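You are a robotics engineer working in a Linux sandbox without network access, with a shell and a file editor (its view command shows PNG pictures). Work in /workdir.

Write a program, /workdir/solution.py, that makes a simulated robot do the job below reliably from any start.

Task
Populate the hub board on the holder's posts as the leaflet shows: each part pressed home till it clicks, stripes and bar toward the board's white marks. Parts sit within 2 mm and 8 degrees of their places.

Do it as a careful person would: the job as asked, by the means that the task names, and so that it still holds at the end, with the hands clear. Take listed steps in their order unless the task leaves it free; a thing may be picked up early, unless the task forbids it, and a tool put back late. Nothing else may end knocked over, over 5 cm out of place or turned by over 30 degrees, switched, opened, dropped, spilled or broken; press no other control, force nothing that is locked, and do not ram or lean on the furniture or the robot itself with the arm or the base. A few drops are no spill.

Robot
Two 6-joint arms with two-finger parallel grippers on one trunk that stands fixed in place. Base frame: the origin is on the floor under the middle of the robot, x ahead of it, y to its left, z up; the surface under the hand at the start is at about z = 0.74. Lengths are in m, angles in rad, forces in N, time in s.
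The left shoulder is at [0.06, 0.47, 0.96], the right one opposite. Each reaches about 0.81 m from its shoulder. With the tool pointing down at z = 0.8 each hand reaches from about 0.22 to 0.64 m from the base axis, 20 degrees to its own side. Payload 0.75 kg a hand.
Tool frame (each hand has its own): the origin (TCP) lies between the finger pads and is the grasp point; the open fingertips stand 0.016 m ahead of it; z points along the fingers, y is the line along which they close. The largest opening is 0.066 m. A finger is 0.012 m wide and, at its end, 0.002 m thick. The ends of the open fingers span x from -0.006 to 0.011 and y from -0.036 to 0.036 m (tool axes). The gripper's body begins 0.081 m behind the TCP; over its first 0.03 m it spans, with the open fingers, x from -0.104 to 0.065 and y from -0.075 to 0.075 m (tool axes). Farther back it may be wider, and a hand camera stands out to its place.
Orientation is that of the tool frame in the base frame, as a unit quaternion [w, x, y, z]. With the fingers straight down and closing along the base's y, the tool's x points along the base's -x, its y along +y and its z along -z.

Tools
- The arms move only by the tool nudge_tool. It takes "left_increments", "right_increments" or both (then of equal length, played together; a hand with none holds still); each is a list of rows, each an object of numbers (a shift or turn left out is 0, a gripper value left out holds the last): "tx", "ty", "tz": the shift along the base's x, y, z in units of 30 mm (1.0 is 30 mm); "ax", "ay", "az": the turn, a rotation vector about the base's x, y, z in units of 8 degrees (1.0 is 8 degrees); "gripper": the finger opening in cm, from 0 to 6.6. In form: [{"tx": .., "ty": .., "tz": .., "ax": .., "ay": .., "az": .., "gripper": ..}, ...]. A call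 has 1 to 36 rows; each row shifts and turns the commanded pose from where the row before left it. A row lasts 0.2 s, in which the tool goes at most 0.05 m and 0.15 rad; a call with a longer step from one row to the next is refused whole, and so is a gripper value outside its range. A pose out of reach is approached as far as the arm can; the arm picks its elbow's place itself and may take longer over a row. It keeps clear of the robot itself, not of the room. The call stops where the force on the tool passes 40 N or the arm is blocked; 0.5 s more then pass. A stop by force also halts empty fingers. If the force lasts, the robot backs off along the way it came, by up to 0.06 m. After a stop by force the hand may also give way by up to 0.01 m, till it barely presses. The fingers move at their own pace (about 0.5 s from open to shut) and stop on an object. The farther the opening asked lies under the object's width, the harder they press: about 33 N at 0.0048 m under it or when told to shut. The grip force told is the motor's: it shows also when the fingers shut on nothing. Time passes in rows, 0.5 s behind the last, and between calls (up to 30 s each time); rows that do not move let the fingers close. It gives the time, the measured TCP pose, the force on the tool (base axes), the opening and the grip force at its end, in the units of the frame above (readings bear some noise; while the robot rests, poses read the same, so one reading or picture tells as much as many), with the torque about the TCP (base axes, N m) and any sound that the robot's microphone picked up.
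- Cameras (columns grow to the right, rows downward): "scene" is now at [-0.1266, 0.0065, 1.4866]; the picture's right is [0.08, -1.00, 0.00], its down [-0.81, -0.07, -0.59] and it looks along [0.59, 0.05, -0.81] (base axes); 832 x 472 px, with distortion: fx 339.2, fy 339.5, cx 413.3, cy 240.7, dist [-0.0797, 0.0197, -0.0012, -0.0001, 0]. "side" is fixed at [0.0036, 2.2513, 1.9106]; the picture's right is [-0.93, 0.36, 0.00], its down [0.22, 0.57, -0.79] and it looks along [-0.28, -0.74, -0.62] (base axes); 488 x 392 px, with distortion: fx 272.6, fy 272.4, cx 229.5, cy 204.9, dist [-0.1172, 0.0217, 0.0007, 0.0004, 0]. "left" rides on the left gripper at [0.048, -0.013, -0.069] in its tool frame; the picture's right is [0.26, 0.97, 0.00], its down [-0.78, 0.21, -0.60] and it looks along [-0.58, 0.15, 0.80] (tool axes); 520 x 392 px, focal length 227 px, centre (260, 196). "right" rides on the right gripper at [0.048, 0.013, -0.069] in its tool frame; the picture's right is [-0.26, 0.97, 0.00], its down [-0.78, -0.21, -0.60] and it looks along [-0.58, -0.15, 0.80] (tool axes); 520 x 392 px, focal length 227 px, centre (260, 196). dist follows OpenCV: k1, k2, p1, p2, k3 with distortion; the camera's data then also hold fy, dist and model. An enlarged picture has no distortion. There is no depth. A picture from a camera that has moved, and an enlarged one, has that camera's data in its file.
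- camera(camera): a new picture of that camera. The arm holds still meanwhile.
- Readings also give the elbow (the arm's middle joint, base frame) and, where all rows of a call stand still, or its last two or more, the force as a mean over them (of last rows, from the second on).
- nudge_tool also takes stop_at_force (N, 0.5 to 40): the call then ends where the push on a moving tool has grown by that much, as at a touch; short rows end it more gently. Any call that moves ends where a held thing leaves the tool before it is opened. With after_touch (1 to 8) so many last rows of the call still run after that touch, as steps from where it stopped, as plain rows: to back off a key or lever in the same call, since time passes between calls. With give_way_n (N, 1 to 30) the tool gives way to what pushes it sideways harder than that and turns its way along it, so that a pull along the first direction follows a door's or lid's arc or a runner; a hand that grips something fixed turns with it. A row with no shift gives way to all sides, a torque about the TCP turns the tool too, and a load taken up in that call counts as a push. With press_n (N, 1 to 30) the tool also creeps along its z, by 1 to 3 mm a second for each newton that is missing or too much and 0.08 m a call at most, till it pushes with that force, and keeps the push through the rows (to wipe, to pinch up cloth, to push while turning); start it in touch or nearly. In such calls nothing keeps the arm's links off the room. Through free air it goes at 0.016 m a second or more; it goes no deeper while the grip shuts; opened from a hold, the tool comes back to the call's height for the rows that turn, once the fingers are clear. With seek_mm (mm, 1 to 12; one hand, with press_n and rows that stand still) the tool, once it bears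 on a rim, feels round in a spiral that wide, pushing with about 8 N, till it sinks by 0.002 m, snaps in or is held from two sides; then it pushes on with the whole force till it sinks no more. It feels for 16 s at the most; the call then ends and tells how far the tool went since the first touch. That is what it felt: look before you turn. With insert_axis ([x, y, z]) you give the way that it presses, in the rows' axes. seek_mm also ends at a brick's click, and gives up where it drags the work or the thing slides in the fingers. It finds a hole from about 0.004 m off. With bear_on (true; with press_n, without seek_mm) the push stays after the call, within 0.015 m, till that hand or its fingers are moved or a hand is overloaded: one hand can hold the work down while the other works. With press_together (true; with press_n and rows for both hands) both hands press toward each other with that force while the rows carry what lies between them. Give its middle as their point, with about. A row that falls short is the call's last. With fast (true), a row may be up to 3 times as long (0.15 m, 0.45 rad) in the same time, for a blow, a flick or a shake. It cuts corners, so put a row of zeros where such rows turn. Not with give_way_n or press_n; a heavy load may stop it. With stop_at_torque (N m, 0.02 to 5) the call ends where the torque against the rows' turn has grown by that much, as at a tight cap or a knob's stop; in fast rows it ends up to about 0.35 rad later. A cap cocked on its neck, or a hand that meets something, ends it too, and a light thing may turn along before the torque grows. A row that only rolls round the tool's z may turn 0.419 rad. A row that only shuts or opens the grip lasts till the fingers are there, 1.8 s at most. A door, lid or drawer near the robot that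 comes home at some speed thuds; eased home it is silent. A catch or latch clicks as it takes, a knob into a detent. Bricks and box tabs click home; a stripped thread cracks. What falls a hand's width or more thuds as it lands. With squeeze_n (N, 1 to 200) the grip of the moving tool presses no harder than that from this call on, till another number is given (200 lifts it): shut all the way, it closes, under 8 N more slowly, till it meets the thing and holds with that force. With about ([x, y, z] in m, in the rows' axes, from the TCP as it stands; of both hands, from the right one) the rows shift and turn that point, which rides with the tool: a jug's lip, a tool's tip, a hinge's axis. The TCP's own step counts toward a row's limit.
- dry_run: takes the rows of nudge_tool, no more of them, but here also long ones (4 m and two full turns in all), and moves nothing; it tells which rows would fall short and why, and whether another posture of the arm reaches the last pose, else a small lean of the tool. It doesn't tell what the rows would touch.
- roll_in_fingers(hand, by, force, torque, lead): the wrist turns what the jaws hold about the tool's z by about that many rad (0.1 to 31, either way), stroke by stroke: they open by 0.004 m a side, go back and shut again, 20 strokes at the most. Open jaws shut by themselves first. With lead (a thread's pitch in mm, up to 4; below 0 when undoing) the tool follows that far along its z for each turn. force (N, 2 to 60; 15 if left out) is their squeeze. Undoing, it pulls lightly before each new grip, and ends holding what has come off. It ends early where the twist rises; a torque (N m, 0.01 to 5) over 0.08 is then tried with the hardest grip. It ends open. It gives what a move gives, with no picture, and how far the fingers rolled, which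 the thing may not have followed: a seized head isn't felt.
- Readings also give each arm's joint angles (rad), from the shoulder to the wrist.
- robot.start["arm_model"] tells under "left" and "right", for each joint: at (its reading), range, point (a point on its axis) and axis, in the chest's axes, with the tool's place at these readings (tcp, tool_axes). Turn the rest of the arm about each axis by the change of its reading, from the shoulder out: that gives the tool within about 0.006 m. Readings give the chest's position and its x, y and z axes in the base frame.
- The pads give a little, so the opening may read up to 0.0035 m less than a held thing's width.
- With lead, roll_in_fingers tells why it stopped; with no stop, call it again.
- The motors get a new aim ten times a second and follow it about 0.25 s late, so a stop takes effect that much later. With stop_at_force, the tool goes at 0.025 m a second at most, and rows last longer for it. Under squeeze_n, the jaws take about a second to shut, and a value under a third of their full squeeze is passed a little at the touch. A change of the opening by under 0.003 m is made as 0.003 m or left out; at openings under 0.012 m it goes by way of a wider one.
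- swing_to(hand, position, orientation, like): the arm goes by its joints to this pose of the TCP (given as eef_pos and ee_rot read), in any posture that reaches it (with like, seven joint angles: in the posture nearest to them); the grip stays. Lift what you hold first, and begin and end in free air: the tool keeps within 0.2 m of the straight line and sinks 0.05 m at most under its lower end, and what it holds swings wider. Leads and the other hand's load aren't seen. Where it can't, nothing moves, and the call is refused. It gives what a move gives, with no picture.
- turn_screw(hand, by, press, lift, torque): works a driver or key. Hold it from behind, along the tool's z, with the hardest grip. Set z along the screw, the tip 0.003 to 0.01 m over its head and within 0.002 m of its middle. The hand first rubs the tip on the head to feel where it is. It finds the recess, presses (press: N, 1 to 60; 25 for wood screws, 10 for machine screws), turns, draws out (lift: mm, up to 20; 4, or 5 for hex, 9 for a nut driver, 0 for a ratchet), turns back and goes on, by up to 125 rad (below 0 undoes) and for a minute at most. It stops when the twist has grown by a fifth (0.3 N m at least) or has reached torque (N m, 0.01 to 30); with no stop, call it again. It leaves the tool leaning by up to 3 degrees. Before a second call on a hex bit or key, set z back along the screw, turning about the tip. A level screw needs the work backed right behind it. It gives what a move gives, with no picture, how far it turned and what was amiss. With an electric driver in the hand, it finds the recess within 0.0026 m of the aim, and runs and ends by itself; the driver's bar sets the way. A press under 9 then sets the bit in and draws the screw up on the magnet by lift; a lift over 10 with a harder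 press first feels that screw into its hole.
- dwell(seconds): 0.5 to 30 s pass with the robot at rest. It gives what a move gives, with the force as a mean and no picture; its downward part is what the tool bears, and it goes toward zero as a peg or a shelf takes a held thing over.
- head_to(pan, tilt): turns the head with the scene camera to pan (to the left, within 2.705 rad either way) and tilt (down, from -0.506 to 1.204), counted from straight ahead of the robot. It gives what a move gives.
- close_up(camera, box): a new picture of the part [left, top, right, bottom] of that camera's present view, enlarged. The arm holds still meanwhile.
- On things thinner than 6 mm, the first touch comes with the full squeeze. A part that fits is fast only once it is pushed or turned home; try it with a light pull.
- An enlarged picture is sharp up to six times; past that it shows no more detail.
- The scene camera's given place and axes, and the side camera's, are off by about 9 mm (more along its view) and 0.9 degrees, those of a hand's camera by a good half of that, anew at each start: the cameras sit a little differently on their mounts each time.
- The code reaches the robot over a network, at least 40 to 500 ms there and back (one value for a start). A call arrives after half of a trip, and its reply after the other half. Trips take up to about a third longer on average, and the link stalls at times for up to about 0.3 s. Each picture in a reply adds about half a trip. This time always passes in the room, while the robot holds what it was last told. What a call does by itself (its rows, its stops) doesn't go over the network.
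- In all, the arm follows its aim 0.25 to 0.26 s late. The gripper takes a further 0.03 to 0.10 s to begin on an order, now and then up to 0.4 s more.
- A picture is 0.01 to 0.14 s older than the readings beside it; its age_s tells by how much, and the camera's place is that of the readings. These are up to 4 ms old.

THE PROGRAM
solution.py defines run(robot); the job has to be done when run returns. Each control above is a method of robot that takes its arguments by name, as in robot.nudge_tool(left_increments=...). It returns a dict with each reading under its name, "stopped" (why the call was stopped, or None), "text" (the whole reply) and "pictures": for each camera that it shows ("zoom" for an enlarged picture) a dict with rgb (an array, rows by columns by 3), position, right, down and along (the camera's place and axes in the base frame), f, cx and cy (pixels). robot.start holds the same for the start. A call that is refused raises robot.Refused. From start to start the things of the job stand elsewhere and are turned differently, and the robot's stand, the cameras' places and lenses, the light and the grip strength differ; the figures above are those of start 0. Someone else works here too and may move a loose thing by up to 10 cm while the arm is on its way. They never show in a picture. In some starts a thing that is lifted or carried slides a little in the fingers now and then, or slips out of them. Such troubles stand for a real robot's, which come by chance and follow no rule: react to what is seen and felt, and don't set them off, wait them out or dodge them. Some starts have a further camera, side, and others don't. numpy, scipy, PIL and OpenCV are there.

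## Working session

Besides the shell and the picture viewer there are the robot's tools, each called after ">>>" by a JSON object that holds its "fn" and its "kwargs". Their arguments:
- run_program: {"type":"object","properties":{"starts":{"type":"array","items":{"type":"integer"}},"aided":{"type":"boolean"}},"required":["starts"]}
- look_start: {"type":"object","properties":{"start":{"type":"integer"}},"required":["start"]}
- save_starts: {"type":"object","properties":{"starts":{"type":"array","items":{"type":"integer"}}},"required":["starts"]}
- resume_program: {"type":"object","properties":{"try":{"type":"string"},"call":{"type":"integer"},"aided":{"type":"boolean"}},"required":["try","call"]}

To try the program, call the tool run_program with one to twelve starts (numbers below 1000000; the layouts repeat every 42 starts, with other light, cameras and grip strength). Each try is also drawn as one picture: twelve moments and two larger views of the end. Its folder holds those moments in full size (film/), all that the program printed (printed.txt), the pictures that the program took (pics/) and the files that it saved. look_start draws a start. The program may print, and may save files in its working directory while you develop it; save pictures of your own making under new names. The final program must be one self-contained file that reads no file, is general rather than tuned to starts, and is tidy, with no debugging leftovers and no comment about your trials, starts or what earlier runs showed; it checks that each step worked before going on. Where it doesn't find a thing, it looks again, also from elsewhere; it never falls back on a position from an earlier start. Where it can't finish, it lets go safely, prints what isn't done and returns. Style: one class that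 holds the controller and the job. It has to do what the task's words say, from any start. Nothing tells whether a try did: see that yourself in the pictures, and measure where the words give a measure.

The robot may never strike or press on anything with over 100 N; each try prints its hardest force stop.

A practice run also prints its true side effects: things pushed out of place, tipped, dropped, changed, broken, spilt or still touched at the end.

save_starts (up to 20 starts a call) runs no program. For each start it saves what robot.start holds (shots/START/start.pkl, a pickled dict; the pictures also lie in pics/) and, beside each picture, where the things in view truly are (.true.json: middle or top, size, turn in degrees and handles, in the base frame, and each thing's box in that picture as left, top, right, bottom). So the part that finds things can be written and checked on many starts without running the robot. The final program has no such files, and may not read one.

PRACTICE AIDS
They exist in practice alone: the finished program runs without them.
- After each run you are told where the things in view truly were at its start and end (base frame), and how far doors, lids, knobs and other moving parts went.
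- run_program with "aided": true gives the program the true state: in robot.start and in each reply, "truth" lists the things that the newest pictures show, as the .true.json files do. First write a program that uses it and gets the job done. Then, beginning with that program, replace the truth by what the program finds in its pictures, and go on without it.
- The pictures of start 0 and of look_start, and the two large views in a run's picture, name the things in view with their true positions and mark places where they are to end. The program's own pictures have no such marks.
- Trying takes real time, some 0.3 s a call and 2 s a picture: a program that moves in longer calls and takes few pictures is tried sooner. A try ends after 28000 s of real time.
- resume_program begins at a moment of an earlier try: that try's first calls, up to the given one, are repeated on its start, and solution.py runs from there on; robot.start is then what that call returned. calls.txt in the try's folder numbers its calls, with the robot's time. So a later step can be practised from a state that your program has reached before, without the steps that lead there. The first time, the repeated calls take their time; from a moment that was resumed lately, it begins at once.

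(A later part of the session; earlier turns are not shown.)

```bash
cd /workdir; cat src/c_vision.py
```

```text
# ---------------------------------------------------------------- pictures
# A picture has rgb, a camera matrix K and the camera's pose. A view is a piece of it, seen square on
# and scaled to mm at a point of interest, with its edge elements.

def project(picture, points):
    p = apply(inverse(picture.camera), points) @ picture.K.T
    return p[..., :2] / p[..., 2:]


def on_plane(picture, pixels, height):
    rays = np.c_[pixels, np.ones(len(pixels))] @ (picture.camera[:3, :3] @ np.linalg.inv(picture.K)).T
    return picture.camera[:3, 3] + rays * (height - picture.camera[2, 3]) / rays[:, 2:]


def warp(picture, matrix, size, rgb=None):
    """The picture resampled by a map from new to old pixels, and where it has content."""
    rgb = picture.rgb.astype(np.float32) if rgb is None else rgb
    image = cv2.warpPerspective(rgb, matrix, size, flags=cv2.INTER_CUBIC | cv2.WARP_INVERSE_MAP,
                                borderMode=cv2.BORDER_REPLICATE)
    inside = cv2.warpPerspective(np.ones(rgb.shape[:2], np.uint8), matrix, size,
                                 flags=cv2.INTER_NEAREST | cv2.WARP_INVERSE_MAP)
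    return np.clip(image, 0, 255), cv2.erode(inside, np.ones((7, 7)))


def from_above(picture, plane, size):
    """A map of the picture on a plane, one pixel to the mm, with the plane's origin in its middle."""
    T = inverse(picture.camera) @ plane @ shift(np.r_[-np.array(size) / 2, 0])
    return warp(picture, picture.K @ T[:3, [0, 1, 3]], size)


def colour_match(rgb, colour):
    """From 1 where pixels have this colour to -1 where they do not."""
    r, g, b = np.moveaxis(rgb, -1, 0)
    total = r + g + b + 30
    value = {'red': lambda: np.minimum((r - g) / total - .17, .1 - (g - b) / total) / .04,
             'copper': lambda: np.minimum((r - g) / total - .12, (g - b) / total - .05) / .04,
             'blue': lambda: ((b - g) / total - .22) / .06,
             'mat': lambda: ((b - r) / total - .07) / .04,
             'yellow': lambda: np.minimum((g - b) / total - .15, (r - g) / total + .03) / .04,
             'green': lambda: ((g - np.maximum(r, b)) / total - .04) / .04,
             'black': lambda: np.log(330 / total) / .3,
             'white': lambda: np.log((rgb.min(-1) + 10) / 90) / .4,
             'dim': lambda: np.log(90 / (rgb.min(-1) + 10)) / .4}[colour]()
    return np.clip(value, -1, 1)


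def view_of(picture, point, half=22., doubt=.4):
    """The view of what lies within half of a point; doubt tells how far its aim may be off."""
    centre, n = picture.camera[:3, 3], 352
    camera, distance, pitch = frame(point - centre, picture.camera[:3, 0], centre), norm(point - centre), 2 * half / n
    K = np.array([[distance / pitch, 0, n / 2 - .5], [0, distance / pitch, n / 2 - .5], [0, 0, 1]])
    density, rgb = picture.K[0, 0] / K[0, 0], picture.rgb.astype(np.float32)
    if density > 1.2:
        rgb = cv2.GaussianBlur(rgb, (0, 0), .45 * density)
    image, inside = warp(picture, picture.K @ (inverse(picture.camera) @ camera)[:3, :3] @ np.linalg.inv(K), (n, n), rgb)
    blur = max(1., 1 / density)
    smooth = cv2.GaussianBlur(np.sqrt(image + 8), (0, 0), .9 * blur)
    gx, gy = (cv2.Sobel(smooth, -1, a, 1 - a) / 8 for a in (1, 0))
    xx, yy, xy = (gx * gx).sum(2), (gy * gy).sum(2), (gx * gy).sum(2)
    slope = np.sqrt(np.hypot(xx - yy, 2 * xy))
    row, column = np.nonzero((slope > .03 / blur) & (inside > 0))
    normal = direction(.5 * np.arctan2(2 * xy, xx - yy)[row, column])[:, :2]
    far_before, before, peak, after, far_after = (
        map_coordinates(slope, [row + o * normal[:, 1], column + o * normal[:, 0]], order=1)
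        for o in (-3.5 * blur, -1, 0, 1, 3.5 * blur))
    sharp = (peak - np.minimum(far_before, far_after)) * blur
    keep = (peak > before) & (peak >= after) & (sharp > max(.05, 3 * np.median(slope) * blur)) & (sharp > .45 * peak * blur)
    offset = (before - after) / (2 * (before + after - 2 * peak) - 1e-9)
    points = (np.c_[column, row] + offset[:, None] * normal - n / 2 + .5) * pitch
    return Record(camera=camera, distance=distance, half=half, pitch=pitch, image=image.astype(np.uint8), inside=inside,
                  points=np.vstack([points[keep], (999, 999)]), normals=np.vstack([normal[keep], (1, 0)]),
                  strength=np.r_[np.sqrt(np.minimum(sharp[keep] / .25, 1)), 0], trees={}, doubt=doubt,
                  screens=placed(inverse(camera), picture.screens))


def sample(view, layer, uv):
    index = np.clip(((uv + view.half) / view.pitch).astype(int), 0, len(layer) - 1)
    return layer[index[..., 1], index[..., 0]]


def in_sight(view, uv):
    return (np.abs(uv).max(-1) < view.half) * sample(view, view.inside, uv)


def nearest_edge(view, uv, normals, scale):
    """Distance to, and index of, the view's nearest edge element of like direction."""
    def key(p, n):
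        return np.concatenate([p, scale * (n[..., :1] ** 2 - n[..., 1:] ** 2), 2 * scale * n[..., :1] * n[..., 1:]], -1)
    if scale not in view.trees:
        view.trees[scale] = cKDTree(key(view.points, view.normals))
    distance, index = view.trees[scale].query(key(uv, normals), distance_upper_bound=2 * scale)
    return np.minimum(distance, 99), np.minimum(index, len(view.points) - 1)


def behind_solids(solids, points, rays):
    """Whether the rays from these points run into one of a model's solids."""
    hidden, skin = np.zeros(points.shape[:-1], bool), .12
    rays = np.where(np.abs(rays) < 1e-6, 1e-6, rays)
    for x, y, bottom, top, a, b in solids:
        p = points - np.float32([x, y, (bottom + top) / 2])
        halves = {2: (top - bottom) / 2, 0: a, 1: b} if b else {2: (top - bottom) / 2}
        spans = [(-p[..., i] / rays[..., i], (half - skin) / np.abs(rays[..., i])) for i, half in halves.items()]
        if not b:
            flat = (rays[..., :2] ** 2).sum(-1)
            middle = -(p * rays)[..., :2].sum(-1) / flat
            square = middle ** 2 - ((p[..., :2] ** 2).sum(-1) - (a - skin) ** 2) / flat
            spans.append((middle, np.sign(square) * np.sqrt(np.abs(square))))
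        hidden |= np.min([m + w for m, w in spans], 0) > np.maximum(np.max([m - w for m, w in spans], 0), 0)
    return hidden


def behind_screens(screens, eye, points, skin=.25):
    """Whether points are hidden from an eye by a convex screen such as a finger."""
    rays = (points - eye).astype(np.float32)
    hidden = np.zeros(rays.shape[:-1], bool)
    for normals, offsets in screens:
        slope = rays @ normals.T.astype(np.float32)
        cut = (offsets - skin - eye @ normals.T).astype(np.float32) / np.where(np.abs(slope) < 1e-6, 1e-6, slope)
        hidden |= np.minimum(np.where(slope > 0, cut, 9).min(-1), .994) > np.where(slope < 0, cut, 0).max(-1)
    return hidden


def draw(model, T, view):
    """Places, normals, visible weights and camera coordinates of a model's edges at the poses T."""
    edges, local = model.edges, (inverse(view.camera) @ T).astype(np.float32)
    rays = inverse(local)[:, None, :3, 3].astype(np.float32) - edges[:, :3]
    points = edges[:, :3] + edges[:, 6:7] * unit(np.cross(edges[:, 3:6], rays))
    seen = points @ local[:, :3, :3].transpose(0, 2, 1) + local[:, None, :3, 3]
    tangent = edges[:, 3:6] @ local[:, :3, :3].transpose(0, 2, 1)
    uv = seen[..., :2] / seen[..., 2:]
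    along = tangent[..., :2] - uv * tangent[..., 2:]
    hidden = behind_solids(model.solids, points, rays) | behind_screens(view.screens, ORIGIN, seen)
    return uv * view.distance, unit(along)[..., ::-1] * [-1, 1], edges[:, 7] * norm(along) * ~hidden, seen


def paint_score(model, T, views):
    """How well the model's patches of colour agree with the views, for each pose."""
    score = np.zeros(len(T))
    for (colour, weight, patch), view in product(model.paint, views):
        local = inverse(view.camera) @ T
        seen, normals = apply(local, patch[:, :3]), patch[:, 3:] @ local[:, :3, :3].transpose(0, 2, 1)
        uv = seen[..., :2] / seen[..., 2:] * view.distance
        facing = np.maximum(-(normals * unit(seen)).sum(-1) - .2, 0)
        facing = facing * in_sight(view, uv) * ~behind_screens(view.screens, ORIGIN, seen, -.4)
        match = colour_match(sample(view, view.image, uv).astype(float), colour)
        score += weight * (facing * match).sum(1) / np.maximum(facing.sum(1), .15 * len(patch))
    return score


def refine(model, T, views, widths=(1, 1, .6, .6, .35, .35, .2, .2), doubt=None):
    """Draw the poses T onto the views' edges; doubt is their covariance (turn, then shift).

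    The results come best first, each with its score and the share of its edges that were found.
    """
    start, T, n = T, T.copy(), 6 + 2 * len(views)
    prior = np.diag(np.r_[np.zeros(6), np.repeat([(.15 / view.doubt) ** 2 for view in views], 2)])
    prior = np.tile(prior, (len(T), 1, 1))
    if doubt is not None:
        prior[:, :6, :6] = .15 ** 2 * np.linalg.inv(doubt)
    state = np.zeros((len(T), n))
    for width in np.multiply(widths, max(views[0].pitch / .15, 1)):
        middle = apply(T, model.middle)
        state[:, :6] = np.c_[twist(T @ inverse(start)), middle - apply(start, model.middle)]
        A, b = prior + np.diag([20.] * 3 + [.5] * (n - 3)), -(prior @ state[..., None])[..., 0]
        found = total = 0
        for i, view in enumerate(views):
            uv, normals, weight, seen = draw(model, T, view)
            uv = uv + state[:, None, 6 + 2 * i:8 + 2 * i]
            weight = weight * in_sight(view, uv)
            distance, index, use = np.full(weight.shape, 99.), np.zeros(weight.shape, int), weight > 0
            distance[use], index[use] = nearest_edge(view, uv[use], normals[use], max(1.5 * width, .4))
            pull = np.exp(-.5 * (distance / width) ** 2) * view.strength[index] * weight
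            across = np.concatenate([normals, -(normals * uv).sum(-1, keepdims=True) / view.distance], -1)
            across = across * view.distance / seen[..., 2:] @ view.camera[:3, :3].T
            J = np.zeros(weight.shape + (n,))
            J[..., :3], J[..., 3:6] = np.cross(apply(view.camera, seen) - middle[:, None], across), across
            J[..., 6 + 2 * i:8 + 2 * i] = normals
            A += (J * pull[..., None]).transpose(0, 2, 1) @ J
            b += np.einsum('hn,hnj->hj', pull * ((view.points[index] - uv) * normals).sum(-1), J)
            found, total = found + pull.sum(1), total + weight.sum(1)
        step = np.linalg.solve(A, b[..., None])[..., 0]
        T, state = shift(step[:, 3:6]) @ about(turn(step[:, :3]), middle) @ T, state + step
    score = found - .25 * total + paint_score(model, T, views) - 20 * np.einsum('hi,hij,hj->h', state, prior, state)
    return [Record(pose=T[i], score=score[i], share=found[i] / (total[i] + 1e-6), length=total[i])
            for i in np.argsort(-score)]


def search(model, T, views, reach, cell=.75, keep=16):
    """The most promising of the poses T, each shifted by up to reach to where it fits best."""
    k = int(np.ceil(reach / cell))
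    steps = np.stack(grid(*[np.arange(-k, k + 1)] * 3), -1)
    steps = steps[norm(steps) <= k]
    scores = -.1 * norm(steps).astype(np.float32)
    for view in views:
        n = int(2 * view.half / cell)
        uv = np.stack(np.meshgrid(*[(np.arange(n) + .5) * cell - view.half] * 2), -1)
        shape, turns = (8, n, n, 2), direction(np.arange(8) * np.pi / 8)[:, None, None, :2]
        distance, index = nearest_edge(view, np.broadcast_to(uv, shape), np.broadcast_to(turns, shape), cell * 4 / 3)
        field = (np.exp(-.5 * (distance / cell) ** 2) * view.strength[index] - .3) * in_sight(view, uv)
        field = np.pad(field.astype(np.float32), ((0, 0), (k, k), (k, k)))
        windows = np.lib.stride_tricks.sliding_window_view(field, (2 * k + 1,) * 2, (1, 2)).reshape(8 * n * n, -1)
        uv, normals, weight, _ = draw(model, T, view)
        i, j = np.nonzero(weight * (np.abs(uv).max(-1) < view.half))
        x, y = np.clip(((uv[i, j] + view.half) / cell).astype(int), 0, n - 1).T
        way = np.round(np.arctan2(normals[i, j, 1], normals[i, j, 0]) * 8 / np.pi).astype(int) % 8
        template = sparse.csr_matrix((weight[i, j].astype(np.float32), (i, (way * n + y) * n + x)), (len(T), 8 * n * n))
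        x, y = np.round(steps @ view.camera[:3, :2]).astype(int).T + k
        scores = scores + (template @ windows)[:, y * (2 * k + 1) + x]
    T = shift(steps[scores.argmax(1)] * cell) @ T
    chosen = []
    for i in np.argsort(-scores.max(1) - paint_score(model, T, views))[:40 * keep]:
        if len(chosen) < keep and all(np.sum(T[i, :3, :3] * T[j, :3, :3]) < 2.92 for j in chosen):
            chosen.append(i)
    return T[chosen]


def register(view, model, T, reach):
    """The shift of a view, across its line of sight, by which a model shows in it; and the edge length found."""
    uv, normals, weight, _ = (a[0] for a in draw(model, T[None], view))
    use = weight * in_sight(view, uv) > 0
    uv, normals, weight = uv[use], normals[use], weight[use]
    cell = max(.25, reach / 7)
    steps = np.stack(grid(*[np.arange(-reach, reach + .01, cell)] * 2), -1)[:, None]
    distance, index = nearest_edge(view, uv + steps, np.broadcast_to(normals, (len(steps),) + uv.shape), 2 * cell)
    offset = steps[np.argmax(np.exp(-.5 * (distance / cell) ** 2) * view.strength[index] @ weight), 0]
    for width in (cell, cell / 2, cell / 2, .15 + cell / 9, .1 + cell / 9):
        distance, index = nearest_edge(view, uv + offset, normals, max(2 * width, .4))
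        pull = np.exp(-.5 * (distance / width) ** 2) * view.strength[index] * weight
        error = ((view.points[index] - uv - offset) * normals).sum(1)
        offset = offset + np.linalg.solve(normals.T * pull @ normals + .2 * np.eye(2), normals.T @ (pull * error))
    return view.camera[:3, :2] @ offset, np.linalg.eigvalsh(normals.T * pull @ normals)[0]


def track(model, T, views, reach, doubt, normal=None):
    """The fit next to a pose, which first slides, in the plane with this normal, to where the first view shows it."""
    offset, ray = register(views[0], model, T, reach)[0], views[0].camera[:3, 2]
    if normal is not None:
        offset = offset - ray * (offset @ normal) / (ray @ normal)
    return refine(model, np.array([shift(offset) @ T, T]), views, doubt=doubt)[0]


def dark_spots(picture, radius):
    level = np.log(picture.rgb.astype(np.float32).sum(2) + 20)
    level = cv2.GaussianBlur(level, (0, 0), max(.7, .45 * radius))
    disc = cv2.getStructuringElement(cv2.MORPH_ELLIPSE, (2 * int(2 * radius) + 3,) * 2)
    depth = cv2.morphologyEx(level, cv2.MORPH_CLOSE, disc) - level
    y, x = np.add(np.nonzero(((depth == cv2.dilate(depth, np.ones((3, 3)))) & (depth > .22))[3:-3, 3:-3]), 3)
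    sides = ((depth[y, x - 1], depth[y, x + 1]), (depth[y - 1, x], depth[y + 1, x]))
    return np.c_[x, y] + np.stack([(a - b) / (2 * (a + b - 2 * depth[y, x]) - 1e-6) for a, b in sides], -1)


def find_holes(picture, holes, plate):
    """The camera's pose in the frame of a plate that lies roughly as given, from its pattern of holes."""
    local = Record(camera=inverse(plate) @ picture.camera, K=picture.K)
    spots = dark_spots(picture, .7 * picture.K[0, 0] / inverse(local.camera)[2, 3])
    flat = on_plane(local, spots, 0)[:, :2]
    flat, guesses, best = flat[norm(flat) < 110], [], None
    if len(flat) < 12:
        return None
    for angle, scale in product(np.radians(np.arange(-9, 10, 1.5)), np.arange(.82, 1.19, .03)):
        pattern = scale * apply(spin(EZ, angle), holes)
        steps = (flat[:, None] - pattern[:, :2]).reshape(-1, 2)
        cells = (steps[np.abs(steps).max(1) < 40] // 2 + 20).astype(int) @ [40, 1]
        votes = cv2.blur(np.bincount(cells, minlength=1600).reshape(40, 40).astype(np.float32), (2, 2))
        guesses.append((votes.max(), pattern + np.r_[2 * np.array(divmod(votes.argmax(), 40)) - 40, 0]))
    tree, seen_from = cKDTree(spots), inverse(local.camera)
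    for _, pattern in sorted(guesses, key=lambda guess: -guess[0])[:25]:
        uv, r, t = project(local, pattern), twist(seen_from)[:, None], seen_from[:3, 3:].copy()
        for gate in (7, 5, 4, 3, 2, 1.2, 1.2):
            distance, index = tree.query(uv)
            near = distance < gate
            if near.sum() < 12:
                break
            _, r, t = cv2.solvePnP(holes[near], spots[index[near]], picture.K, None, r, t, True)
            uv = cv2.projectPoints(holes, r, t, picture.K, None)[0][:, 0]
        else:
            score = np.exp(-2 * distance ** 2).sum()
            if score > (best.score if best else .4 * len(holes)):
                best = Record(score=score, camera=inverse(shift(t[:, 0]) @ turn(r[:, 0])), centre=holes[near].mean(0))
    return best


def find_corners(picture, colour, size, near, extent=(800, 640)):
    """The corners of a rectangle of this colour and size that lies in the plane of the pose near, or None."""
    image, inside = from_above(picture, near, extent)
    mask = cv2.morphologyEx(((colour_match(image, colour) > 0) * inside).astype(np.uint8), cv2.MORPH_OPEN, np.ones((3, 3)))
    mask, found = cv2.morphologyEx(mask, cv2.MORPH_CLOSE, np.ones((5, 5))), []
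    for contour in cv2.findContours(mask, cv2.RETR_EXTERNAL, cv2.CHAIN_APPROX_NONE)[0]:
        centre, sides, angle = cv2.minAreaRect(contour)
        quarters = round(angle / 90)
        sides = np.roll(sides, quarters)
        misfit = np.abs(sides / size - 1).max()
        if misfit < .13:
            found.append((misfit, shift([*centre, 0]) @ spin(EZ, np.radians(angle - 90 * quarters)), sides, contour[:, 0]))
    if not found:
        return None
    _, T, sides, contour = min(found, key=lambda plate: plate[0])
    points, lines = apply(inverse(T), np.c_[contour, 0 * contour[:, 0]])[:, :2], []
    for axis, sign in ((1, -1), (0, 1), (1, 1), (0, -1)):
        along, out = points[:, 1 - axis], sign * points[:, axis]
        slope, level = grid(np.linspace(-.06, .06, 41), sides[axis] / 2 - np.arange(0, 14, .5))
        best = np.argmax(np.exp(-(out - level[:, None] - slope[:, None] * along) ** 2).sum(1))
        lines.append(np.r_[np.roll([sign, -slope[best]], axis), -level[best] - .5])
    corners = np.cross(np.roll(lines, 1, 0), lines)
    return apply(near @ shift(np.r_[-np.array(extent) / 2, 0]) @ T, corners / corners[:, 2:] - EZ)


def plate_pose(corners):
    return frame(EZ, corners[1] + corners[2] - corners[0] - corners[3], corners.mean(0))


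def camera_by_corners(picture, seen, true):
    """The pose from which a picture was taken, given where it seems to show some corners and where they are."""
    start = inverse(picture.camera)
    _, r, t = cv2.solvePnP(true, project(picture, seen), picture.K, None, twist(start)[:, None], start[:3, 3:].copy(), True)
    return inverse(shift(t[:, 0]) @ turn(r[:, 0]))


def find_clutter(picture, mat, size):
    """The outlines of large things that lie on the table beside the mat."""
    image, inside = from_above(picture, mat, size)
    u, v = np.abs(np.meshgrid(*[np.arange(n) - n / 2 for n in size]))
    beside = (inside > 0) & (u > MAT_SIZE[0] / 2 + 8) & (v < 215)
    level = np.log(cv2.GaussianBlur(image, (0, 0), 2) + 15)
    level -= np.median(level[beside & (u < MAT_SIZE[0] / 2 + 70)], 0)
    mask = (beside & (np.ptp(level, axis=2) > .35)).astype(np.uint8)
    mask = cv2.morphologyEx(cv2.morphologyEx(mask, cv2.MORPH_OPEN, np.ones((7, 7))), cv2.MORPH_CLOSE, np.ones((5, 5)))
    contours = [c[:, 0] for c in cv2.findContours(mask, cv2.RETR_EXTERNAL, cv2.CHAIN_APPROX_SIMPLE)[0] if cv2.contourArea(c) > 1500]
    return [apply(mat, np.c_[c - np.array(size) / 2, 0 * c[:, 0]]) for c in contours]


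def odd_spots(picture, plane, size):
    """A map of how much each place on a plane differs from the lines of background that run through it."""
    image, inside = from_above(picture, plane, size)
    level = np.log(cv2.GaussianBlur(image, (0, 0), .8) + 15)
    level = level + 1.5 * (level - level.mean(2, keepdims=True))
    odd = np.min([norm(level - median_filter(level, shape)) for shape in ((51, 1, 1), (1, 51, 1))], 0)
    return cv2.GaussianBlur(np.minimum(odd, .5) * inside, (0, 0), 2.5)
```

```bash
cd /workdir; cat src/d_plan.py
```

```text
# ---------------------------------------------------------------- room for the hands
# A relief is a map of the height of whatever stands on the table, one cell to the mm.

RELIEF_CORNER, RELIEF_SIZE = np.array([100, -560]), (800, 1120)
FINGER_ROOM = ((3., 0, 5.), (4., 1, 2.), (6., 2, .5), (9., 3, 0.))      # travel of the fingers, margin, cost
TIP_CLEARANCE = .85


def footprint(T, size):
    return apply(T, np.array([(-1, -1, 0), (1, -1, 0), (1, 1, 0), (-1, 1, 0)]) * np.r_[size[:2], 0] / 2)


def raise_relief(relief, points, height):
    cells = cv2.convexHull(np.round((points[:, :2] - RELIEF_CORNER)[:, ::-1]).astype(np.int32))
    x, y, w, h = cv2.boundingRect(np.clip(cells, 0, np.array(RELIEF_SIZE[::-1], np.int32) - 1))
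    patch = cv2.fillConvexPoly(np.zeros((h, w), np.float32), cells - np.int32([x, y]), float(height))
    np.maximum(relief[y:y + h, x:x + w], patch, out=relief[y:y + h, x:x + w])


def widened(relief, radius):
    return cv2.dilate(relief, cv2.getStructuringElement(cv2.MORPH_ELLIPSE, (2 * radius + 1,) * 2))


def height_at(relief, points):
    x, y = (np.clip((points[..., i] - RELIEF_CORNER[i] + .5).astype(int), 0, RELIEF_SIZE[i] - 1) for i in (0, 1))
    return relief[x, y]


def headroom(relief, T, points):
    """How far points that ride with each of the poses stay above the relief."""
    points = apply(T.astype(np.float32), points.astype(np.float32))
    return (points[..., 2] - height_at(relief, points)).min(-1)


# ---------------------------------------------------------------- holds
# A hold is a part's pose in the tool's frame. A set of holds has, for each, the width between the fingers and a cost.

def hold_set(holds, width, cost):
    return Record(hold=holds, width=np.broadcast_to(width, len(holds)), cost=np.broadcast_to(cost, len(holds)))


def subset(holds, index):
    return Record(**{name: values[index] for name, values in vars(holds).items()})


def joined(sets):
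    return Record(**{name: np.concatenate([vars(one)[name] for one in sets]) for name in vars(sets[0])})


def with_cost(holds, cost, **fields):
    """Those holds whose cost stays finite with this added."""
    holds = Record(**{**vars(holds), **fields, 'cost': holds.cost + cost})
    return subset(holds, holds.cost < np.inf)


def with_slant(holds):
    """The holds, also slanted to either side by as much as the fingers toe in; that adds some reach."""
    return joined([with_cost(holds, 12 * abs(angle), hold=about(spin(EX, angle), TIP) @ holds.hold)
                   for angle in (0, -FLARE_INNER, FLARE_INNER)])


def width_in(kind, holds):
    """The width of a part between the fingers."""
    return np.round(2 * np.ptp(apply(holds, hull_points(kind))[..., 1], axis=-1)) / 2


def bite(kind, holds):
    """The area of a part that the pads surely cover, and how far its middle lies beside the part's axis."""
    part, steps = PARTS[kind], np.linspace(-.43, .43, 7)
    core = np.array(part.size) * ((0, 0, 1) if part.round else {'chip': (1, 1, .5), 'crystal': (.8, .6, 1)}.get(kind, 1))
    points = np.unique(np.stack(grid(steps, steps, np.linspace(-.95, -.05, 10)), -1) * core, axis=0) + part.size[2] * EZ
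    x, _, z = np.moveaxis(apply(holds.astype(np.float32), points.astype(np.float32)), -1, 0)
    back = TIP_END - z
    inside = np.min([back, x - TIP_LOW + FLARE_LOW * back, TIP_HIGH + FLARE_HIGH * back - x], 0)
    weight = np.clip((inside - 1) / 2 if part.round else (inside - .3) / 1.2, 0, 1)
    across = np.cross(holds[:, 1, :3], EZ)
    area = weight.mean(1) * core[2] * np.maximum(np.abs(across) @ core, 4)
    return area, np.abs((weight @ points * across).sum(1)) / (weight.sum(1) + 1e-6)


def bite_cost(kind, holds):
    area = bite(kind, holds)[0]
    return np.where(area > 4, 20 / (area + 1e-6), np.inf)


@lru_cache(None)
def hold_family(kind, quarter):
    """The holds that squeeze a part along its x axis (quarter 0) or along its y axis (quarter 1)."""
    size = PARTS[kind].size
    low = CHIP_SPACER if kind == 'chip' else 0
    pitch, across, depth = grid(np.radians(np.arange(-180, 180, 10)), np.arange(-7.5, 8, 1.5), np.linspace(-.6, 1.2, 13))
    extent = np.maximum(np.abs(np.sin(pitch)) * size[1 - quarter] + np.abs(np.cos(pitch)) * (size[2] - low), 4.5) / 2
    holds = inverse(frame(-EZ, EY, (size[2] + low) / 2 * EZ) @ spin(EZ, -quarter * np.pi / 2) @ spin(EY, pitch)
                    @ shift(np.outer(across, EX) + np.outer(depth * extent, EZ) - TIP))
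    return with_cost(hold_set(holds, size[quarter], 0.), bite_cost(kind, holds), aside=bite(kind, holds)[1])


def one_hold(kind, hold):
    area, aside = bite(kind, hold[None])
    return with_cost(hold_set(hold[None], width_in(kind, hold), 0.), 20 / (area + 2), aside=aside)


def square_holds(kind, angles, keep=lambda holds: slice(None)):
    """The holds that squeeze a part along directions at these angles from its x axis."""
    sets = []
    for angle in angles:
        quarter = 0 if PARTS[kind].round else round(angle / (np.pi / 2)) % 2
        family = hold_family(kind, quarter)
        family = subset(family, keep(family))
        family.hold = family.hold @ spin(EZ, quarter * np.pi / 2 - angle)
        sets.append(family)
    return joined(sets)


def squeeze_angles(kind, count=24):
    count = count if PARTS[kind].round else 4
    return np.arange(count) * 2 * np.pi / count


def pressing_cost(holds):
    """What it costs that a part is held at a slant, or beside its axis, when it is pressed home."""
    return np.where(holds.hold[:, 2, 2] < -.4, (holds.aside / 2.2) ** 2, np.inf)


@lru_cache(None)
def upright_holds(kind):
    """The holds from above that suit pressing a part home."""
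    holds = square_holds(kind, squeeze_angles(kind), lambda holds: (pressing_cost(holds) < 1) & (
        np.arange(len(holds.cost)) % (3 if PARTS[kind].round else 1) == 0))
    return with_slant(holds) if kind == 'chip' else holds


def picking_holds(kind, T):
    """The square holds by which a part at this pose can be taken from above."""
    angles = squeeze_angles(kind, 12)
    if PARTS[kind].round and abs(T[2, 2]) < .95:
        angles = np.arctan2(T[2, 1], T[2, 0]) + np.array([-1, 1]) * np.pi / 2
    holds = square_holds(kind, angles)
    tools = T @ inverse(holds.hold)
    holds = with_cost(holds, np.where((tools[:, 2, 2] < -.45) & (np.abs(tools[:, 2, 1]) < .6), 4 * tools[:, 2, 1] ** 2, np.inf))
    return with_slant(holds) if kind == 'chip' else holds


def level_tools(headings, pitches):
    """Orientations of the tool with the fingers side by side, leaning by each pitch toward each heading."""
    angle, pitch = grid(headings, pitches)
    return spin(EZ, angle) @ frame(-EZ, -EX) @ spin(EY, pitch)


def rough_holds(kind, T):
    """Holds from any side, good enough only for moving a part elsewhere."""
    tools = level_tools(np.arange(24) * np.pi / 12, np.radians(np.arange(-60, 61, 10)))
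    points = apply(T, hull_points(kind))
    across, up = grid(np.arange(-4, 4.1, 2), (1., 2., 3.5, 6.))
    side = apply(inverse(tools), points)[..., 1]
    centre = apply(T, PARTS[kind].size[2] / 2 * EZ)
    centre = centre + tools[:, :3, 1] * ((side.max(1) + side.min(1)) / 2 - tools[:, :3, 1] @ centre)[:, None]
    centre[:, 2] = points[:, 2].min() + np.abs(tools[:, 2, 0]) * (TIP_HIGH - TIP_LOW) / 2
    places = centre[:, None] + across[:, None] * np.cross(tools[:, None, :3, 1], EZ) + up[:, None] * EZ
    holds = inverse(shift(places) @ tools[:, None] @ shift(-TIP)).reshape(-1, 4, 4) @ T
    skew = 1 - np.abs(holds[:, 1, :3]).max(1)
    return with_cost(hold_set(holds, np.ceil(width_in(kind, holds) / 2) * 2, 3 + 8 * skew), bite_cost(kind, holds))


def board_holds():
    """The holds across the board's two headers."""
    tools = level_tools((0, np.pi), np.radians(np.arange(-65, 66, 5)))
    places = np.r_[CHIP_SEAT, 2.6] + np.outer(np.abs(tools[:, 2, 0]) * (TIP_HIGH - TIP_LOW) / 2, EZ)
    return with_slant(hold_set(inverse(shift(places) @ tools @ shift(-TIP)), 2 * HEADER_OFFSET + HEADER_SIZE[1], 0.))


def crossing_cost(hold, width, others):
    """What it costs one hand to take a part by each of the other holds while the second has this hold of it."""
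    T = hold @ inverse(others.hold)
    balls = BALLS[2:, :3], BALLS[2:, 3]
    room = np.where(T[:, 2, 2] < .2, gap_between(balls, (apply(T, balls[0]), balls[1])) - 5, -1)
    for other_width in np.unique(others.width):
        live = np.flatnonzero((others.width == other_width) & (room > 0))
        for D, a, b in ((T[live], width, other_width), (inverse(T[live]), other_width, width)):
            skin = apply(D.astype(np.float32), finger_skin(b - 1, 7.).astype(np.float32))
            room[live] = np.minimum(room[live], distance_to(finger_solids(a - 1, 7.), skin).min(-1))
    return np.where(room > .9, 3 * np.maximum(1 - room / 3.5, 0) ** 2, np.inf)


def hold_guesses(kind, gap):
    """Holds, centred between the fingertips, that agree with the opening that the fingers came to."""
    pitch, angle = grid(np.radians(np.arange(0, 360, 6)), squeeze_angles(kind, 18))
    holds = shift(TIP) @ inverse(spin(EZ, angle) @ frame(-EZ, EY, PARTS[kind].size[2] / 2 * EZ) @ spin(EY, pitch))
    misfit = np.abs(width_in(kind, holds) - 1 - gap)
    return holds[misfit < misfit.min() + 1.5]
```

```bash
cd /workdir; cat src/e_job.py
```

```text
# ---------------------------------------------------------------- the job

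PARK = {hand: backward(hand, frame(-EZ, -EX, [280, 370 * SIDE[hand], 960])) for hand in HANDS}
ROW_KEYS, ROW_UNITS = ('tx', 'ty', 'tz', 'ax', 'ay', 'az'), np.repeat([30, np.radians(8)], 3)
LEAST_STEP = np.array([2, 5, 3, 3, 3, 3]) * 1e-3
PLATE_TOPS = {'left foam': FOAM_TOP, 'right foam': FOAM_TOP, 'board on risers': BOARD_ON_RISERS}
KIT_PLACES = {name: shift([*FOAM_PLACE.get(name, BOARD_START), top - MAT_TOP]) for name, top in PLATE_TOPS.items()}
SURVEY_SIZE, SURVEY_ROWS = (860, 440), (-200, 188)
HANDOVER_COST, RELAY_COST = 3., 10.
STANDOFF, TAP_DEPTH = 60., 4.5


def doubt(turns, shifts, axes=np.eye(4)):
    """A covariance from the spreads of the turns about, and the shifts along, some axes."""
    R = np.kron(np.eye(2), axes[:3, :3])
    return R * np.r_[turns * np.ones(3), shifts * np.ones(3)] ** 2 @ R.T


class HubAssembler:
    """Controls both arms and does the job. A step that goes wrong raises RuntimeError and is tried anew."""

    def __init__(self, robot):
        self.robot, self.random = robot, np.random.default_rng(1)
        self.arms = {hand: Record(calibration=np.zeros(18), fingers=np.eye(4), part=None, bias=ORIGIN) for hand in HANDS}
        self.plates, self.loose, self.clutter, self.blanks, self.filled = {}, [], [], [], ()
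        self.margin, self.snaps, self.setbacks = 30, 0, 0
        self.read(robot.start)
        for hand in HANDS:
            self.forget_command(hand)
        self.map_room()

    # ------------------------------------------------------------ readings and kinematics

    def read(self, reply):
        self.reply = reply
        self.snaps += 'snap' in str(reply.get('heard'))
        for hand, arm in self.arms.items():
            rotation = Rotation.from_quat(np.roll(reply[f'{hand}_ee_rot'], -1)).as_matrix()
            T = pose(rotation, 1000 * np.array(reply[f'{hand}_eef_pos']))
            arm.q = sharpen(hand, np.delete(reply[f'{hand}_joint angles'], 2), 3e-4, T, 6e-4)
            arm.gap, arm.force = 1000 * reply[f'{hand}_finger_gap'], np.array(reply[f'{hand}_force'])

    def tool(self, hand, q=None):
        """The true pose of the tool."""
        arm = self.arms[hand]
        offsets, stand, _ = corrections(hand, arm.calibration)
        return stand @ forward(hand, (arm.q if q is None else q) + offsets) @ arm.fingers

    def solve(self, hand, T):
        """The joint readings at which the tool truly has this pose."""
        arm = self.arms[hand]
        offsets, stand, _ = corrections(hand, arm.calibration)
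        return backward(hand, inverse(stand) @ T @ inverse(arm.fingers)) - offsets

    def mount(self, hand):
        arm = self.arms[hand]
        return inverse(arm.fingers) @ corrections(hand, arm.calibration)[2]

    def apart(self, hand, q, other_q=None, first=0):
        """The distance from the other arm at these joint angles."""
        other_q = self.arms[OTHER[hand]].q if other_q is None else other_q
        return gap_between(*(arm_balls(h, joints + self.arms[h].calibration[:6], first)
                             for h, joints in ((hand, q), (OTHER[hand], other_q))))

    # ------------------------------------------------------------ motion

    def forget_command(self, hand):
        arm = self.arms[hand]
        arm.aim, arm.command = arm.q, forward(hand, arm.q)[:3, 3]

    def send(self, hand, aims=(), gap=None, rest=0):
        """Command an arm through these joint angles, then let some rows pass."""
        arm = self.arms[hand]
        aims = np.vstack([arm.aim, *aims])
        T = forward(hand, aims)
        T[0, :3, 3] = arm.command
        rows = [dict(zip(ROW_KEYS, (np.r_[b[:3, 3] - a[:3, 3], twist(b @ inverse(a))] / ROW_UNITS).tolist()))
                for a, b in zip(T, T[1:])] + [{} for _ in range(rest)]
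        if gap is not None:
            rows[0]['gripper'] = float(np.clip(gap, 0, 66)) / 10
        for first in range(0, len(rows), 36):
            self.read(self.robot.nudge_tool(**{f'{hand}_increments': rows[first:first + 36]}))
            if self.reply['stopped'] or 'out of reach' in self.reply['text']:
                self.forget_command(hand)
                raise RuntimeError(f"the {hand} arm fell short: {self.reply['stopped'] or 'out of reach'}")
        arm.aim, arm.command = aims[-1], T[-1, :3, 3]

    def follow(self, hand, legs, pace=36., gap=None, free=True):
        """Move along paths of joint angles, aiming beyond each joint by what its friction holds it back."""
        arm = self.arms[hand]
        q, slack, aims = arm.q, np.clip(arm.aim - arm.q, SLACK_LOW, SLACK_HIGH), []
        for step in np.vstack([eased(hand, np.array(leg), pace) for leg in legs]):
            q, slack = step, np.clip(slack + 12 * (step - q), SLACK_LOW, SLACK_HIGH)
            aims.append(q + slack)
        self.send(hand, aims, gap)
        if free:
            arm.aim = arm.q + slack

    def straight(self, hand, start, end):
        """Joint angles along the straight way of the fingertips between two poses."""
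        t = np.linspace(0, 1, 9)[:, None]
        a, b = apply(start, TIP), apply(end, TIP)
        return self.solve(hand, shift(t * (b - a)) @ about(turn(t * twist(end @ inverse(start))), a) @ start)

    def withdraw(self, hand, way):
        """Leave a tight place along a straight way, slowly at first."""
        T = self.tool(hand)
        poses = [T, shift(5 * unit(way)) @ T, shift(way) @ T]
        self.follow(hand, [self.straight(hand, a, b) for a, b in zip(poses, poses[1:])], 9.)

    def come_in(self, hand, T, way, free=True):
        """Back off and come in to a pose along a way, so that friction acts on each joint as it did before."""
        arm = self.arms[hand]
        q, back = self.solve(hand, shift([arm.bias, arm.bias - way]) @ T)
        back = q - np.where(q < back, -1, 1) * np.maximum(np.abs(q - back), LEAST_STEP)
        self.follow(hand, [[arm.q, back], [back, q]], 6., free=free)

    def settle(self, hand, T, way, tolerance):
        """Come in to a pose until the fingertips are there within the tolerance, learning from each miss."""
        arm = self.arms[hand]
        for attempt in range(9):
            self.come_in(hand, T, way)
            error = apply(T, TIP) - apply(self.tool(hand), TIP)
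            arm.bias = arm.bias + error * (.8 if norm(error) > 2.5 else .45)
            if norm(error * [1, 1, 1.4]) < tolerance * (1 + .12 * attempt):
                return
        raise RuntimeError(f'the {hand} hand does not get to its place')

    def grip(self, hand, gap):
        """Move the fingers, with the arm's pull against its own friction taken off."""
        self.send(hand, [self.arms[hand].q], gap, rest=3)

    def lowest(self, hand, q):
        return apply(self.tool(hand, q), OUTLINE)[..., 2].min(-1) - self.margin

    def route(self, hand, start, goal):
        """Legs that lead up, across and down to the goal, clear of the room and of the other arm; or None."""
        up, down = (self.straight(hand, T, shift(max(SAFE_HEIGHT - self.lowest(hand, q), 0) * EZ) @ T)
                    for q, T in ((start, self.tool(hand, start)), (goal, self.tool(hand, goal))))
        up[0], down[0] = start, goal
        t = np.linspace(0, 1, 41)
        for hump in (0, 60, 140):
            swing = np.linspace(up[-1], down[-1], len(t))
            for _ in range(5):
                lack = np.maximum(SAFE_HEIGHT + hump * np.sin(np.pi * t) - self.lowest(hand, swing),
                                  np.minimum(130 * np.sin(np.pi * t), 30) - over_platform(hand, swing))
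                swing[1:-1, 1] -= np.maximum(lack[1:-1], 0) / 550
            legs = [up, swing, down[::-1]]
            if (self.apart(hand, np.vstack(legs)).min() >= min(8 + self.margin, self.apart(hand, start) - 2)
                    and headroom(self.reliefs[12], self.tool(hand, swing[3:-3]), BODY_SKIN).min() > 0):
                return [leg for leg in legs if np.abs(leg[-1] - leg[0]).max() > 1e-3] or [swing]
        return None

    def way_to(self, hand, goal):
        """A route to the goal, if need be by way of the parking place; or None."""
        legs = self.route(hand, self.arms[hand].q, goal)
        if legs is None:
            first, second = self.route(hand, self.arms[hand].q, PARK[hand]), self.route(hand, PARK[hand], goal)
            legs = first and second and first + second
        return legs

    def travel(self, hand, goal, gap=None):
        """Go to these joint angles; the other arm, if empty, is parked when it is in the way."""
        legs = self.route(hand, self.arms[hand].q, goal)
        if legs is None:
            if self.arms[OTHER[hand]].part is None:
                self.park(OTHER[hand])
            legs = self.way_to(hand, goal)
        if legs is None:
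            raise RuntimeError(f'no way for the {hand} arm')
        self.arms[hand].bias = ORIGIN
        self.follow(hand, legs, gap=gap)

    def park(self, hand):
        q = self.arms[hand].q
        if np.abs(q - PARK[hand]).max() > .1:
            legs = self.route(hand, q, PARK[hand])
            if legs is None:
                T = self.tool(hand)
                back = self.straight(hand, T, shift(40 * EZ - 50 * T[:3, 2]) @ T)
                legs = [back] + (self.route(hand, back[-1], PARK[hand]) or [[back[-1], PARK[hand]]])
            self.follow(hand, legs)

    # ------------------------------------------------------------ the room

    def map_room(self, without=None):
        """Draw the ground, and reliefs with margins of some mm, from all that is known to be on the table."""
        ground = np.full(RELIEF_SIZE, TABLE, np.float32)
        for name, size in (('mat', MAT_SIZE), ('left foam', FOAM_SIZE), ('right foam', FOAM_SIZE), ('holder', HOLDER_SIZE)):
            if name in self.plates:
                raise_relief(ground, footprint(self.plates[name], size), self.plates[name][2, 3])
        relief, things = ground.copy(), [(points, TABLE + 70) for points in self.clutter]
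        if 'mat' in self.plates:
            mat = self.plates['mat']
            things += [(footprint(mat @ shift([0, 290 + step, 0]), (520, 200)), 790 + 2.5 * step) for step in range(0, 130, 20)]
            things += [(footprint(mat @ KIT_PLACES['board on risers'], BOARD_SIZE), BOARD_ON_RISERS - 1)]
        if 'board' in self.plates:
            board = self.plates['board']
            things += [(footprint(board, BOARD_SIZE), board[2, 3])]
            things += [(footprint(self.plates['holder'] @ shift(post), (5, 5)), BOARD_ON_POSTS + 4) for post in POSTS]
            things += [(footprint(board @ shift([x, y, 0]), (2 * a, 2 * b)), board[2, 3] + top)
                       for x, y, _, top, a, b in board_model().solids if without != 'headers']
        parts = [(part.kind, part.pose) for part in self.loose if part is not without]
        for kind, T in parts + [(seat[0], self.plates['board'] @ seat_pose(seat)) for seat in self.filled]:
            points = apply(T, hull_points(kind))
            things.append((points, points[:, 2].max() + 1.5))
        for points, height in things:
            raise_relief(relief, points, height)
        self.ground, self.reliefs = ground, {margin: widened(relief, margin) for margin in (0, 1, 2, 3, 12)}

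    def rate(self, hand, holds, T, clearance=TIP_CLEARANCE):
        """The holds that a hand can have of a thing at the poses T, with their costs and the fingers' travel."""
        tools = T @ inverse(holds.hold)
        holds = with_cost(holds, strain(hand, self.solve(hand, tools)) + 1.5 * (1 + tools[:, 2, 2]), tool=tools)
        cost, travel = np.full(len(holds.cost), np.inf), np.zeros(len(holds.cost))
        for width in np.unique(holds.width):
            live = np.flatnonzero(holds.width == width)
            for opening, margin, price in FINGER_ROOM:
                room = headroom(self.reliefs[margin], holds.tool[live], finger_skin(width - 1, opening + 1)) - clearance
                live, room = live[room > 0], room[room > 0]
                cost[live], travel[live] = price + np.maximum(1 - room / 1.3, 0), opening
        holds = with_cost(holds, cost, travel=travel)
        room = headroom(self.reliefs[12], holds.tool, BODY_SKIN)
        return with_cost(holds, np.where(room > 2, np.maximum(1 - room / 10, 0), np.inf))

    def cheapest(self, cost, count=1, variety=0.):
        """Indices of the lowest costs; chance has a say for variety, and more so after setbacks."""
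        order = np.argsort(cost + self.random.random(len(cost)) * (variety + .7 * min(self.setbacks, 5)))[:count]
        return order[cost[order] < np.inf]

    # ------------------------------------------------------------ pictures

    def picture(self, camera, point=None, span=None):
        """A picture, enlarged so that it spans some mm round a point if one is given."""
        if point is None:
            data = self.robot.camera(camera=camera)['pictures'][camera]
        else:
            lens = self.head if camera == 'scene' else self.lens(camera)
            extent = span * lens.K[0, 0] / max(apply(inverse(lens.camera), point)[2], 1) / lens.size[1]
            half = lens.size / 2 * np.clip(extent, 1 / 6, 1)
            centre = np.clip(project(lens, point), half, lens.size - half)
            data = self.robot.close_up(camera=camera, box=np.r_[centre - half, centre + half].tolist())['pictures']['zoom']
        picture = Record(
            rgb=data['rgb'], size=np.array(data['rgb'].shape[1::-1]), screens=[],
            K=np.array([[data['f'], 0, data['cx'] - .5], [0, data['f'], data['cy'] - .5], [0, 0, 1]]),
            camera=frame(data['along'], data['right'], 1000 * np.array(data['position'])))
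        if camera in HANDS:
            arm = self.arms[camera]
            arm.q = picture.q = sharpen(camera, arm.q, 2e-3, picture.camera @ inverse(CAMERA[camera]), 1e-4)
            picture.camera, picture.screens = self.lens(camera).camera, self.screens(HANDS)
        return picture

    def lens(self, hand):
        return Record(camera=self.tool(hand) @ self.mount(hand), size=PICTURE,
                      K=np.array([[FOCAL, 0, PICTURE[0] / 2], [0, FOCAL, PICTURE[1] / 2], [0, 0, 1]]))

    def screens(self, hands):
        return [solid for hand in hands for solid in placed(self.tool(hand), finger_solids(self.arms[hand].gap))]

    def vantages(self, hand, point, distances, elevations):
        """Joint angles and camera places, the present ones if they do, from which a hand sees a point."""
        azimuth, elevation, distance, roll = grid(np.arange(24) * np.pi / 12, elevations, distances, np.arange(8) * np.pi / 4)
        way = direction(azimuth, elevation)
        eyes = point + distance[:, None] * way
        tools = frame(-way, direction(azimuth + np.pi / 2), eyes) @ spin(EZ, roll) @ spin(EX, -.4) @ inverse(self.mount(hand))
        q = self.solve(hand, tools)
        keep = np.flatnonzero(strain(hand, q) < 2)
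        keep = keep[(headroom(self.reliefs[12], tools[keep], OUTLINE) > 8) & (self.lowest(hand, q[keep]) > SAFE_HEIGHT - 25)]
        q, eyes, lens = q[keep], eyes[keep], self.lens(hand)
        way = lens.camera[:3, 3] - point
        if ((np.abs(project(lens, point) - (260, 90)) < (150, 45)).all() and way @ lens.camera[:3, 2] < 0
                and .7 * min(distances) < norm(way) < 1.15 * max(distances) and unit(way)[2] > np.sin(min(elevations))):
            q, eyes = np.vstack([q, self.arms[hand].q]), np.vstack([eyes, point + way])
        return q, eyes

    def effort(self, hand, q):
        travel = np.abs((q - self.arms[hand].q) * [2, 2, 2, 1, 1, 1]).max(1)
        return .5 * travel + .4 * (travel > 0) + strain(hand, q)

    def blocked(self, eyes, points):
        """Whether things on the table hide each of the points from each eye."""
        rays = unit(eyes[:, None] - points)[:, :, None] * np.arange(12, 70, 2.)[:, None] + points[:, None]
        return (rays[..., 2] < height_at(self.reliefs[0], rays) - 1.5).any(-1)

    def look(self, point, span, earlier=(), distances=(140, 200), elevations=(.75, 1., 1.3), marks=None):
        """A picture of a point by the handiest empty hand, from another side than the earlier pictures.

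        The marks are places that should not be hidden.
        """
        choices, marks = [], point + 2 * np.eye(3) if marks is None else marks
        for hand in HANDS:
            if self.arms[hand].part is None:
                q, eyes = self.vantages(hand, point, distances, elevations)
                hidden, crowded = self.blocked(eyes, marks), self.apart(hand, q) < 15
                cost = self.effort(hand, q) + norm(eyes - point) / 150 + 2 * crowded
                if self.arms[OTHER[hand]].part is not None:
                    screens = self.screens([OTHER[hand]]) + placed(self.tool(OTHER[hand]), BODY_SOLIDS)
                    hidden |= np.transpose([behind_screens(screens, mark, eyes, -.5) for mark in marks])
                    cost[crowded] = np.inf
                for picture in earlier:
                    cost += 12 * np.maximum(unit(eyes - point) @ unit(picture.camera[:3, 3] - point) - .68, 0)
                cost += 6 * hidden.mean(1)
                choices += [(cost[i], hand, q[i]) for i in self.cheapest(cost, 12)]
        for _, hand, q in sorted(choices, key=lambda choice: choice[0]):
            arm, other = self.arms[hand], self.arms[OTHER[hand]]
            if np.any(q != arm.q) or arm.gap < 60:
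                if other.part is not None and self.way_to(hand, q) is None:
                    continue
                self.travel(hand, q, 66)
            ray = np.linspace(self.lens(hand).camera[:3, 3], point, 12), np.linspace(0, 12, 12)
            if other.part is None and gap_between(arm_balls(OTHER[hand], other.q), ray) < 0:
                self.park(OTHER[hand])
            return self.picture(hand, point, span)
        raise RuntimeError('a place cannot be looked at')

    def overview(self):
        """An enlarged picture of the table from the head, with both hands out of the way."""
        for hand in sorted(HANDS, key=lambda hand: -SIDE[hand] * self.tool(hand)[1, 3]):
            self.park(hand)
        self.read(self.robot.head_to(pan=0., tilt=.85))
        self.head = self.picture('scene')
        mat = self.plates.get('mat', shift([450, 0, MAT_TOP]) @ spin(EZ, -np.pi / 2))
        picture = self.picture('scene', mat[:3, 3], 490 if 'mat' in self.plates else 560)
        corners = find_corners(picture, 'mat', MAT_SIZE, mat)
        if corners is not None and 'mat' in self.plates:
            picture.camera = camera_by_corners(picture, corners, footprint(mat, MAT_SIZE))
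        elif corners is not None:
            self.plates['mat'] = plate_pose(corners)
        return picture

    # ------------------------------------------------------------ calibration

    def calibrate(self):
        """Find the kit, and the errors of both arms and their cameras."""
        self.plates, self.margin, sights = {}, 30, []
        self.overview()
        if 'mat' not in self.plates:
            raise RuntimeError('the mat is not in sight')
        self.plates.update({name: self.plates['mat'] @ place for name, place in KIT_PLACES.items()})
        self.map_room()
        for hand in HANDS:
            self.sight_plates(hand, sights)
            self.park(hand)
            self.fit_fingers(hand)
        left, right = (self.plates[name] @ inverse(KIT_PLACES[name]) for name in FOAM_PLACE)
        self.plates['mat'] = frame(EZ, left[:3, 0] + right[:3, 0], np.r_[(left + right)[:2, 3] / 2, MAT_TOP])
        self.plates['holder'] = self.plates['mat'] @ shift([*HOLDER_PLACE, HOLDER_TOP - MAT_TOP])
        self.plates['board'], self.margin = self.plates['board on risers'], 0
        self.map_room()

    def sight_information(self, hand, q, point):
        """What a sight of a plate at this point tells about the calibration, for each of these postures."""
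        steps = np.vstack([np.zeros(18), np.diag(CALIBRATION_SPREAD) / 100])
        seen = inverse(camera_pose(hand, q[:, None], self.arms[hand].calibration + steps)) @ shift(point)
        J = 100 * np.concatenate([(seen[:, 1:, :3, 3] - seen[:, :1, :3, 3]) / .3,
                                  twist(inverse(seen[:, :1]) @ seen[:, 1:]) / .003], -1)
        return J @ J.transpose(0, 2, 1)

    def sight_plates(self, hand, sights, count=12):
        """Look at the plates' holes from the postures that tell most about the arm's errors."""
        known, misses = np.eye(18), dict.fromkeys(PLATE_TOPS, 0)
        while sum(sight.hand == hand for sight in sights) < count:
            if sum(misses.values()) > count:
                raise RuntimeError(f'the {hand} camera does not make out the holes')
            choices = []
            for name in PLATE_TOPS:
                point = self.plates[name][:3, 3]
                q = self.vantages(hand, point, (170, 230), (.7, 1., 1.35))[0][:-1:3]
                if len(q):
                    information = self.sight_information(hand, q, point)
                    gain = np.linalg.slogdet(known + information)[1] - .8 * self.effort(hand, q) - 3 * misses[name]
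                    choices.append((gain.max(), name, q[gain.argmax()], information[gain.argmax()]))
            _, name, q, information = max(choices, key=lambda choice: choice[0])
            self.travel(hand, q, 66)
            picture = self.picture(hand, self.plates[name][:3, 3], 150)
            found = find_holes(picture, HOLES[name], self.plates[name])
            if found:
                sights.append(Record(hand=hand, name=name, q=picture.q, seen=inverse(found.camera) @ shift(found.centre),
                                     centre=found.centre))
                known = known + information
                self.fit_calibration(sights)
            else:
                known, misses[name] = known + information / 50, misses[name] + 1

    def fit_calibration(self, sights):
        """Fit both arms' errors and the plates' places to all sights."""
        names = list(PLATE_TOPS)
        rough = self.plates['mat'] @ np.array(list(KIT_PLACES.values()))
        spread = np.r_[CALIBRATION_SPREAD, CALIBRATION_SPREAD, np.tile([25, 25, .2, .05], len(names))]

        def plates(x):
            x = x[36:].reshape(-1, 4)
            return rough @ shift(x[:, :3]) @ spin(EZ, x[:, 3])

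        def misfit(scaled):
            x, errors = scaled * spread, [scaled / 3]
            for i, hand in enumerate(HANDS):
                own = [sight for sight in sights if sight.hand == hand]
                if own:
                    seen = camera_pose(hand, np.array([s.q for s in own]), x[18 * i:18 * i + 18]) @ [s.seen for s in own]
                    D = inverse(plates(x)[[names.index(s.name) for s in own]] @ shift([s.centre for s in own])) @ seen
                    errors += [D[:, :3, 3].ravel() / .9, twist(D).ravel() / .009]
            return np.concatenate(errors)

        start = least_squares(misfit, np.zeros(len(spread)), max_nfev=3).x
        x = least_squares(misfit, start, loss='soft_l1', max_nfev=8).x * spread
        self.plates.update(zip(names, plates(x)))
        for i, hand in enumerate(HANDS):
            self.arms[hand].calibration = x[18 * i:18 * i + 18]

    def fit_fingers(self, hand):
        """Find where exactly a hand's camera sees its own fingertips."""
        arm = self.arms[hand]
        for gap in (24, 12):
            self.grip(hand, gap)
            picture = self.picture(hand, apply(self.tool(hand), TIP), 34)
            picture.screens, T = self.screens([hand]), self.tool(hand)
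            view, model = view_of(picture, apply(T, TIP), 22, .02), finger_model(arm.gap)
            fit = refine(model, T[None], [view], doubt=doubt(.003, [.6, .6, .03], view.camera))[0]
            if fit.share > .3:
                arm.fingers = arm.fingers @ inverse(T) @ fit.pose
```

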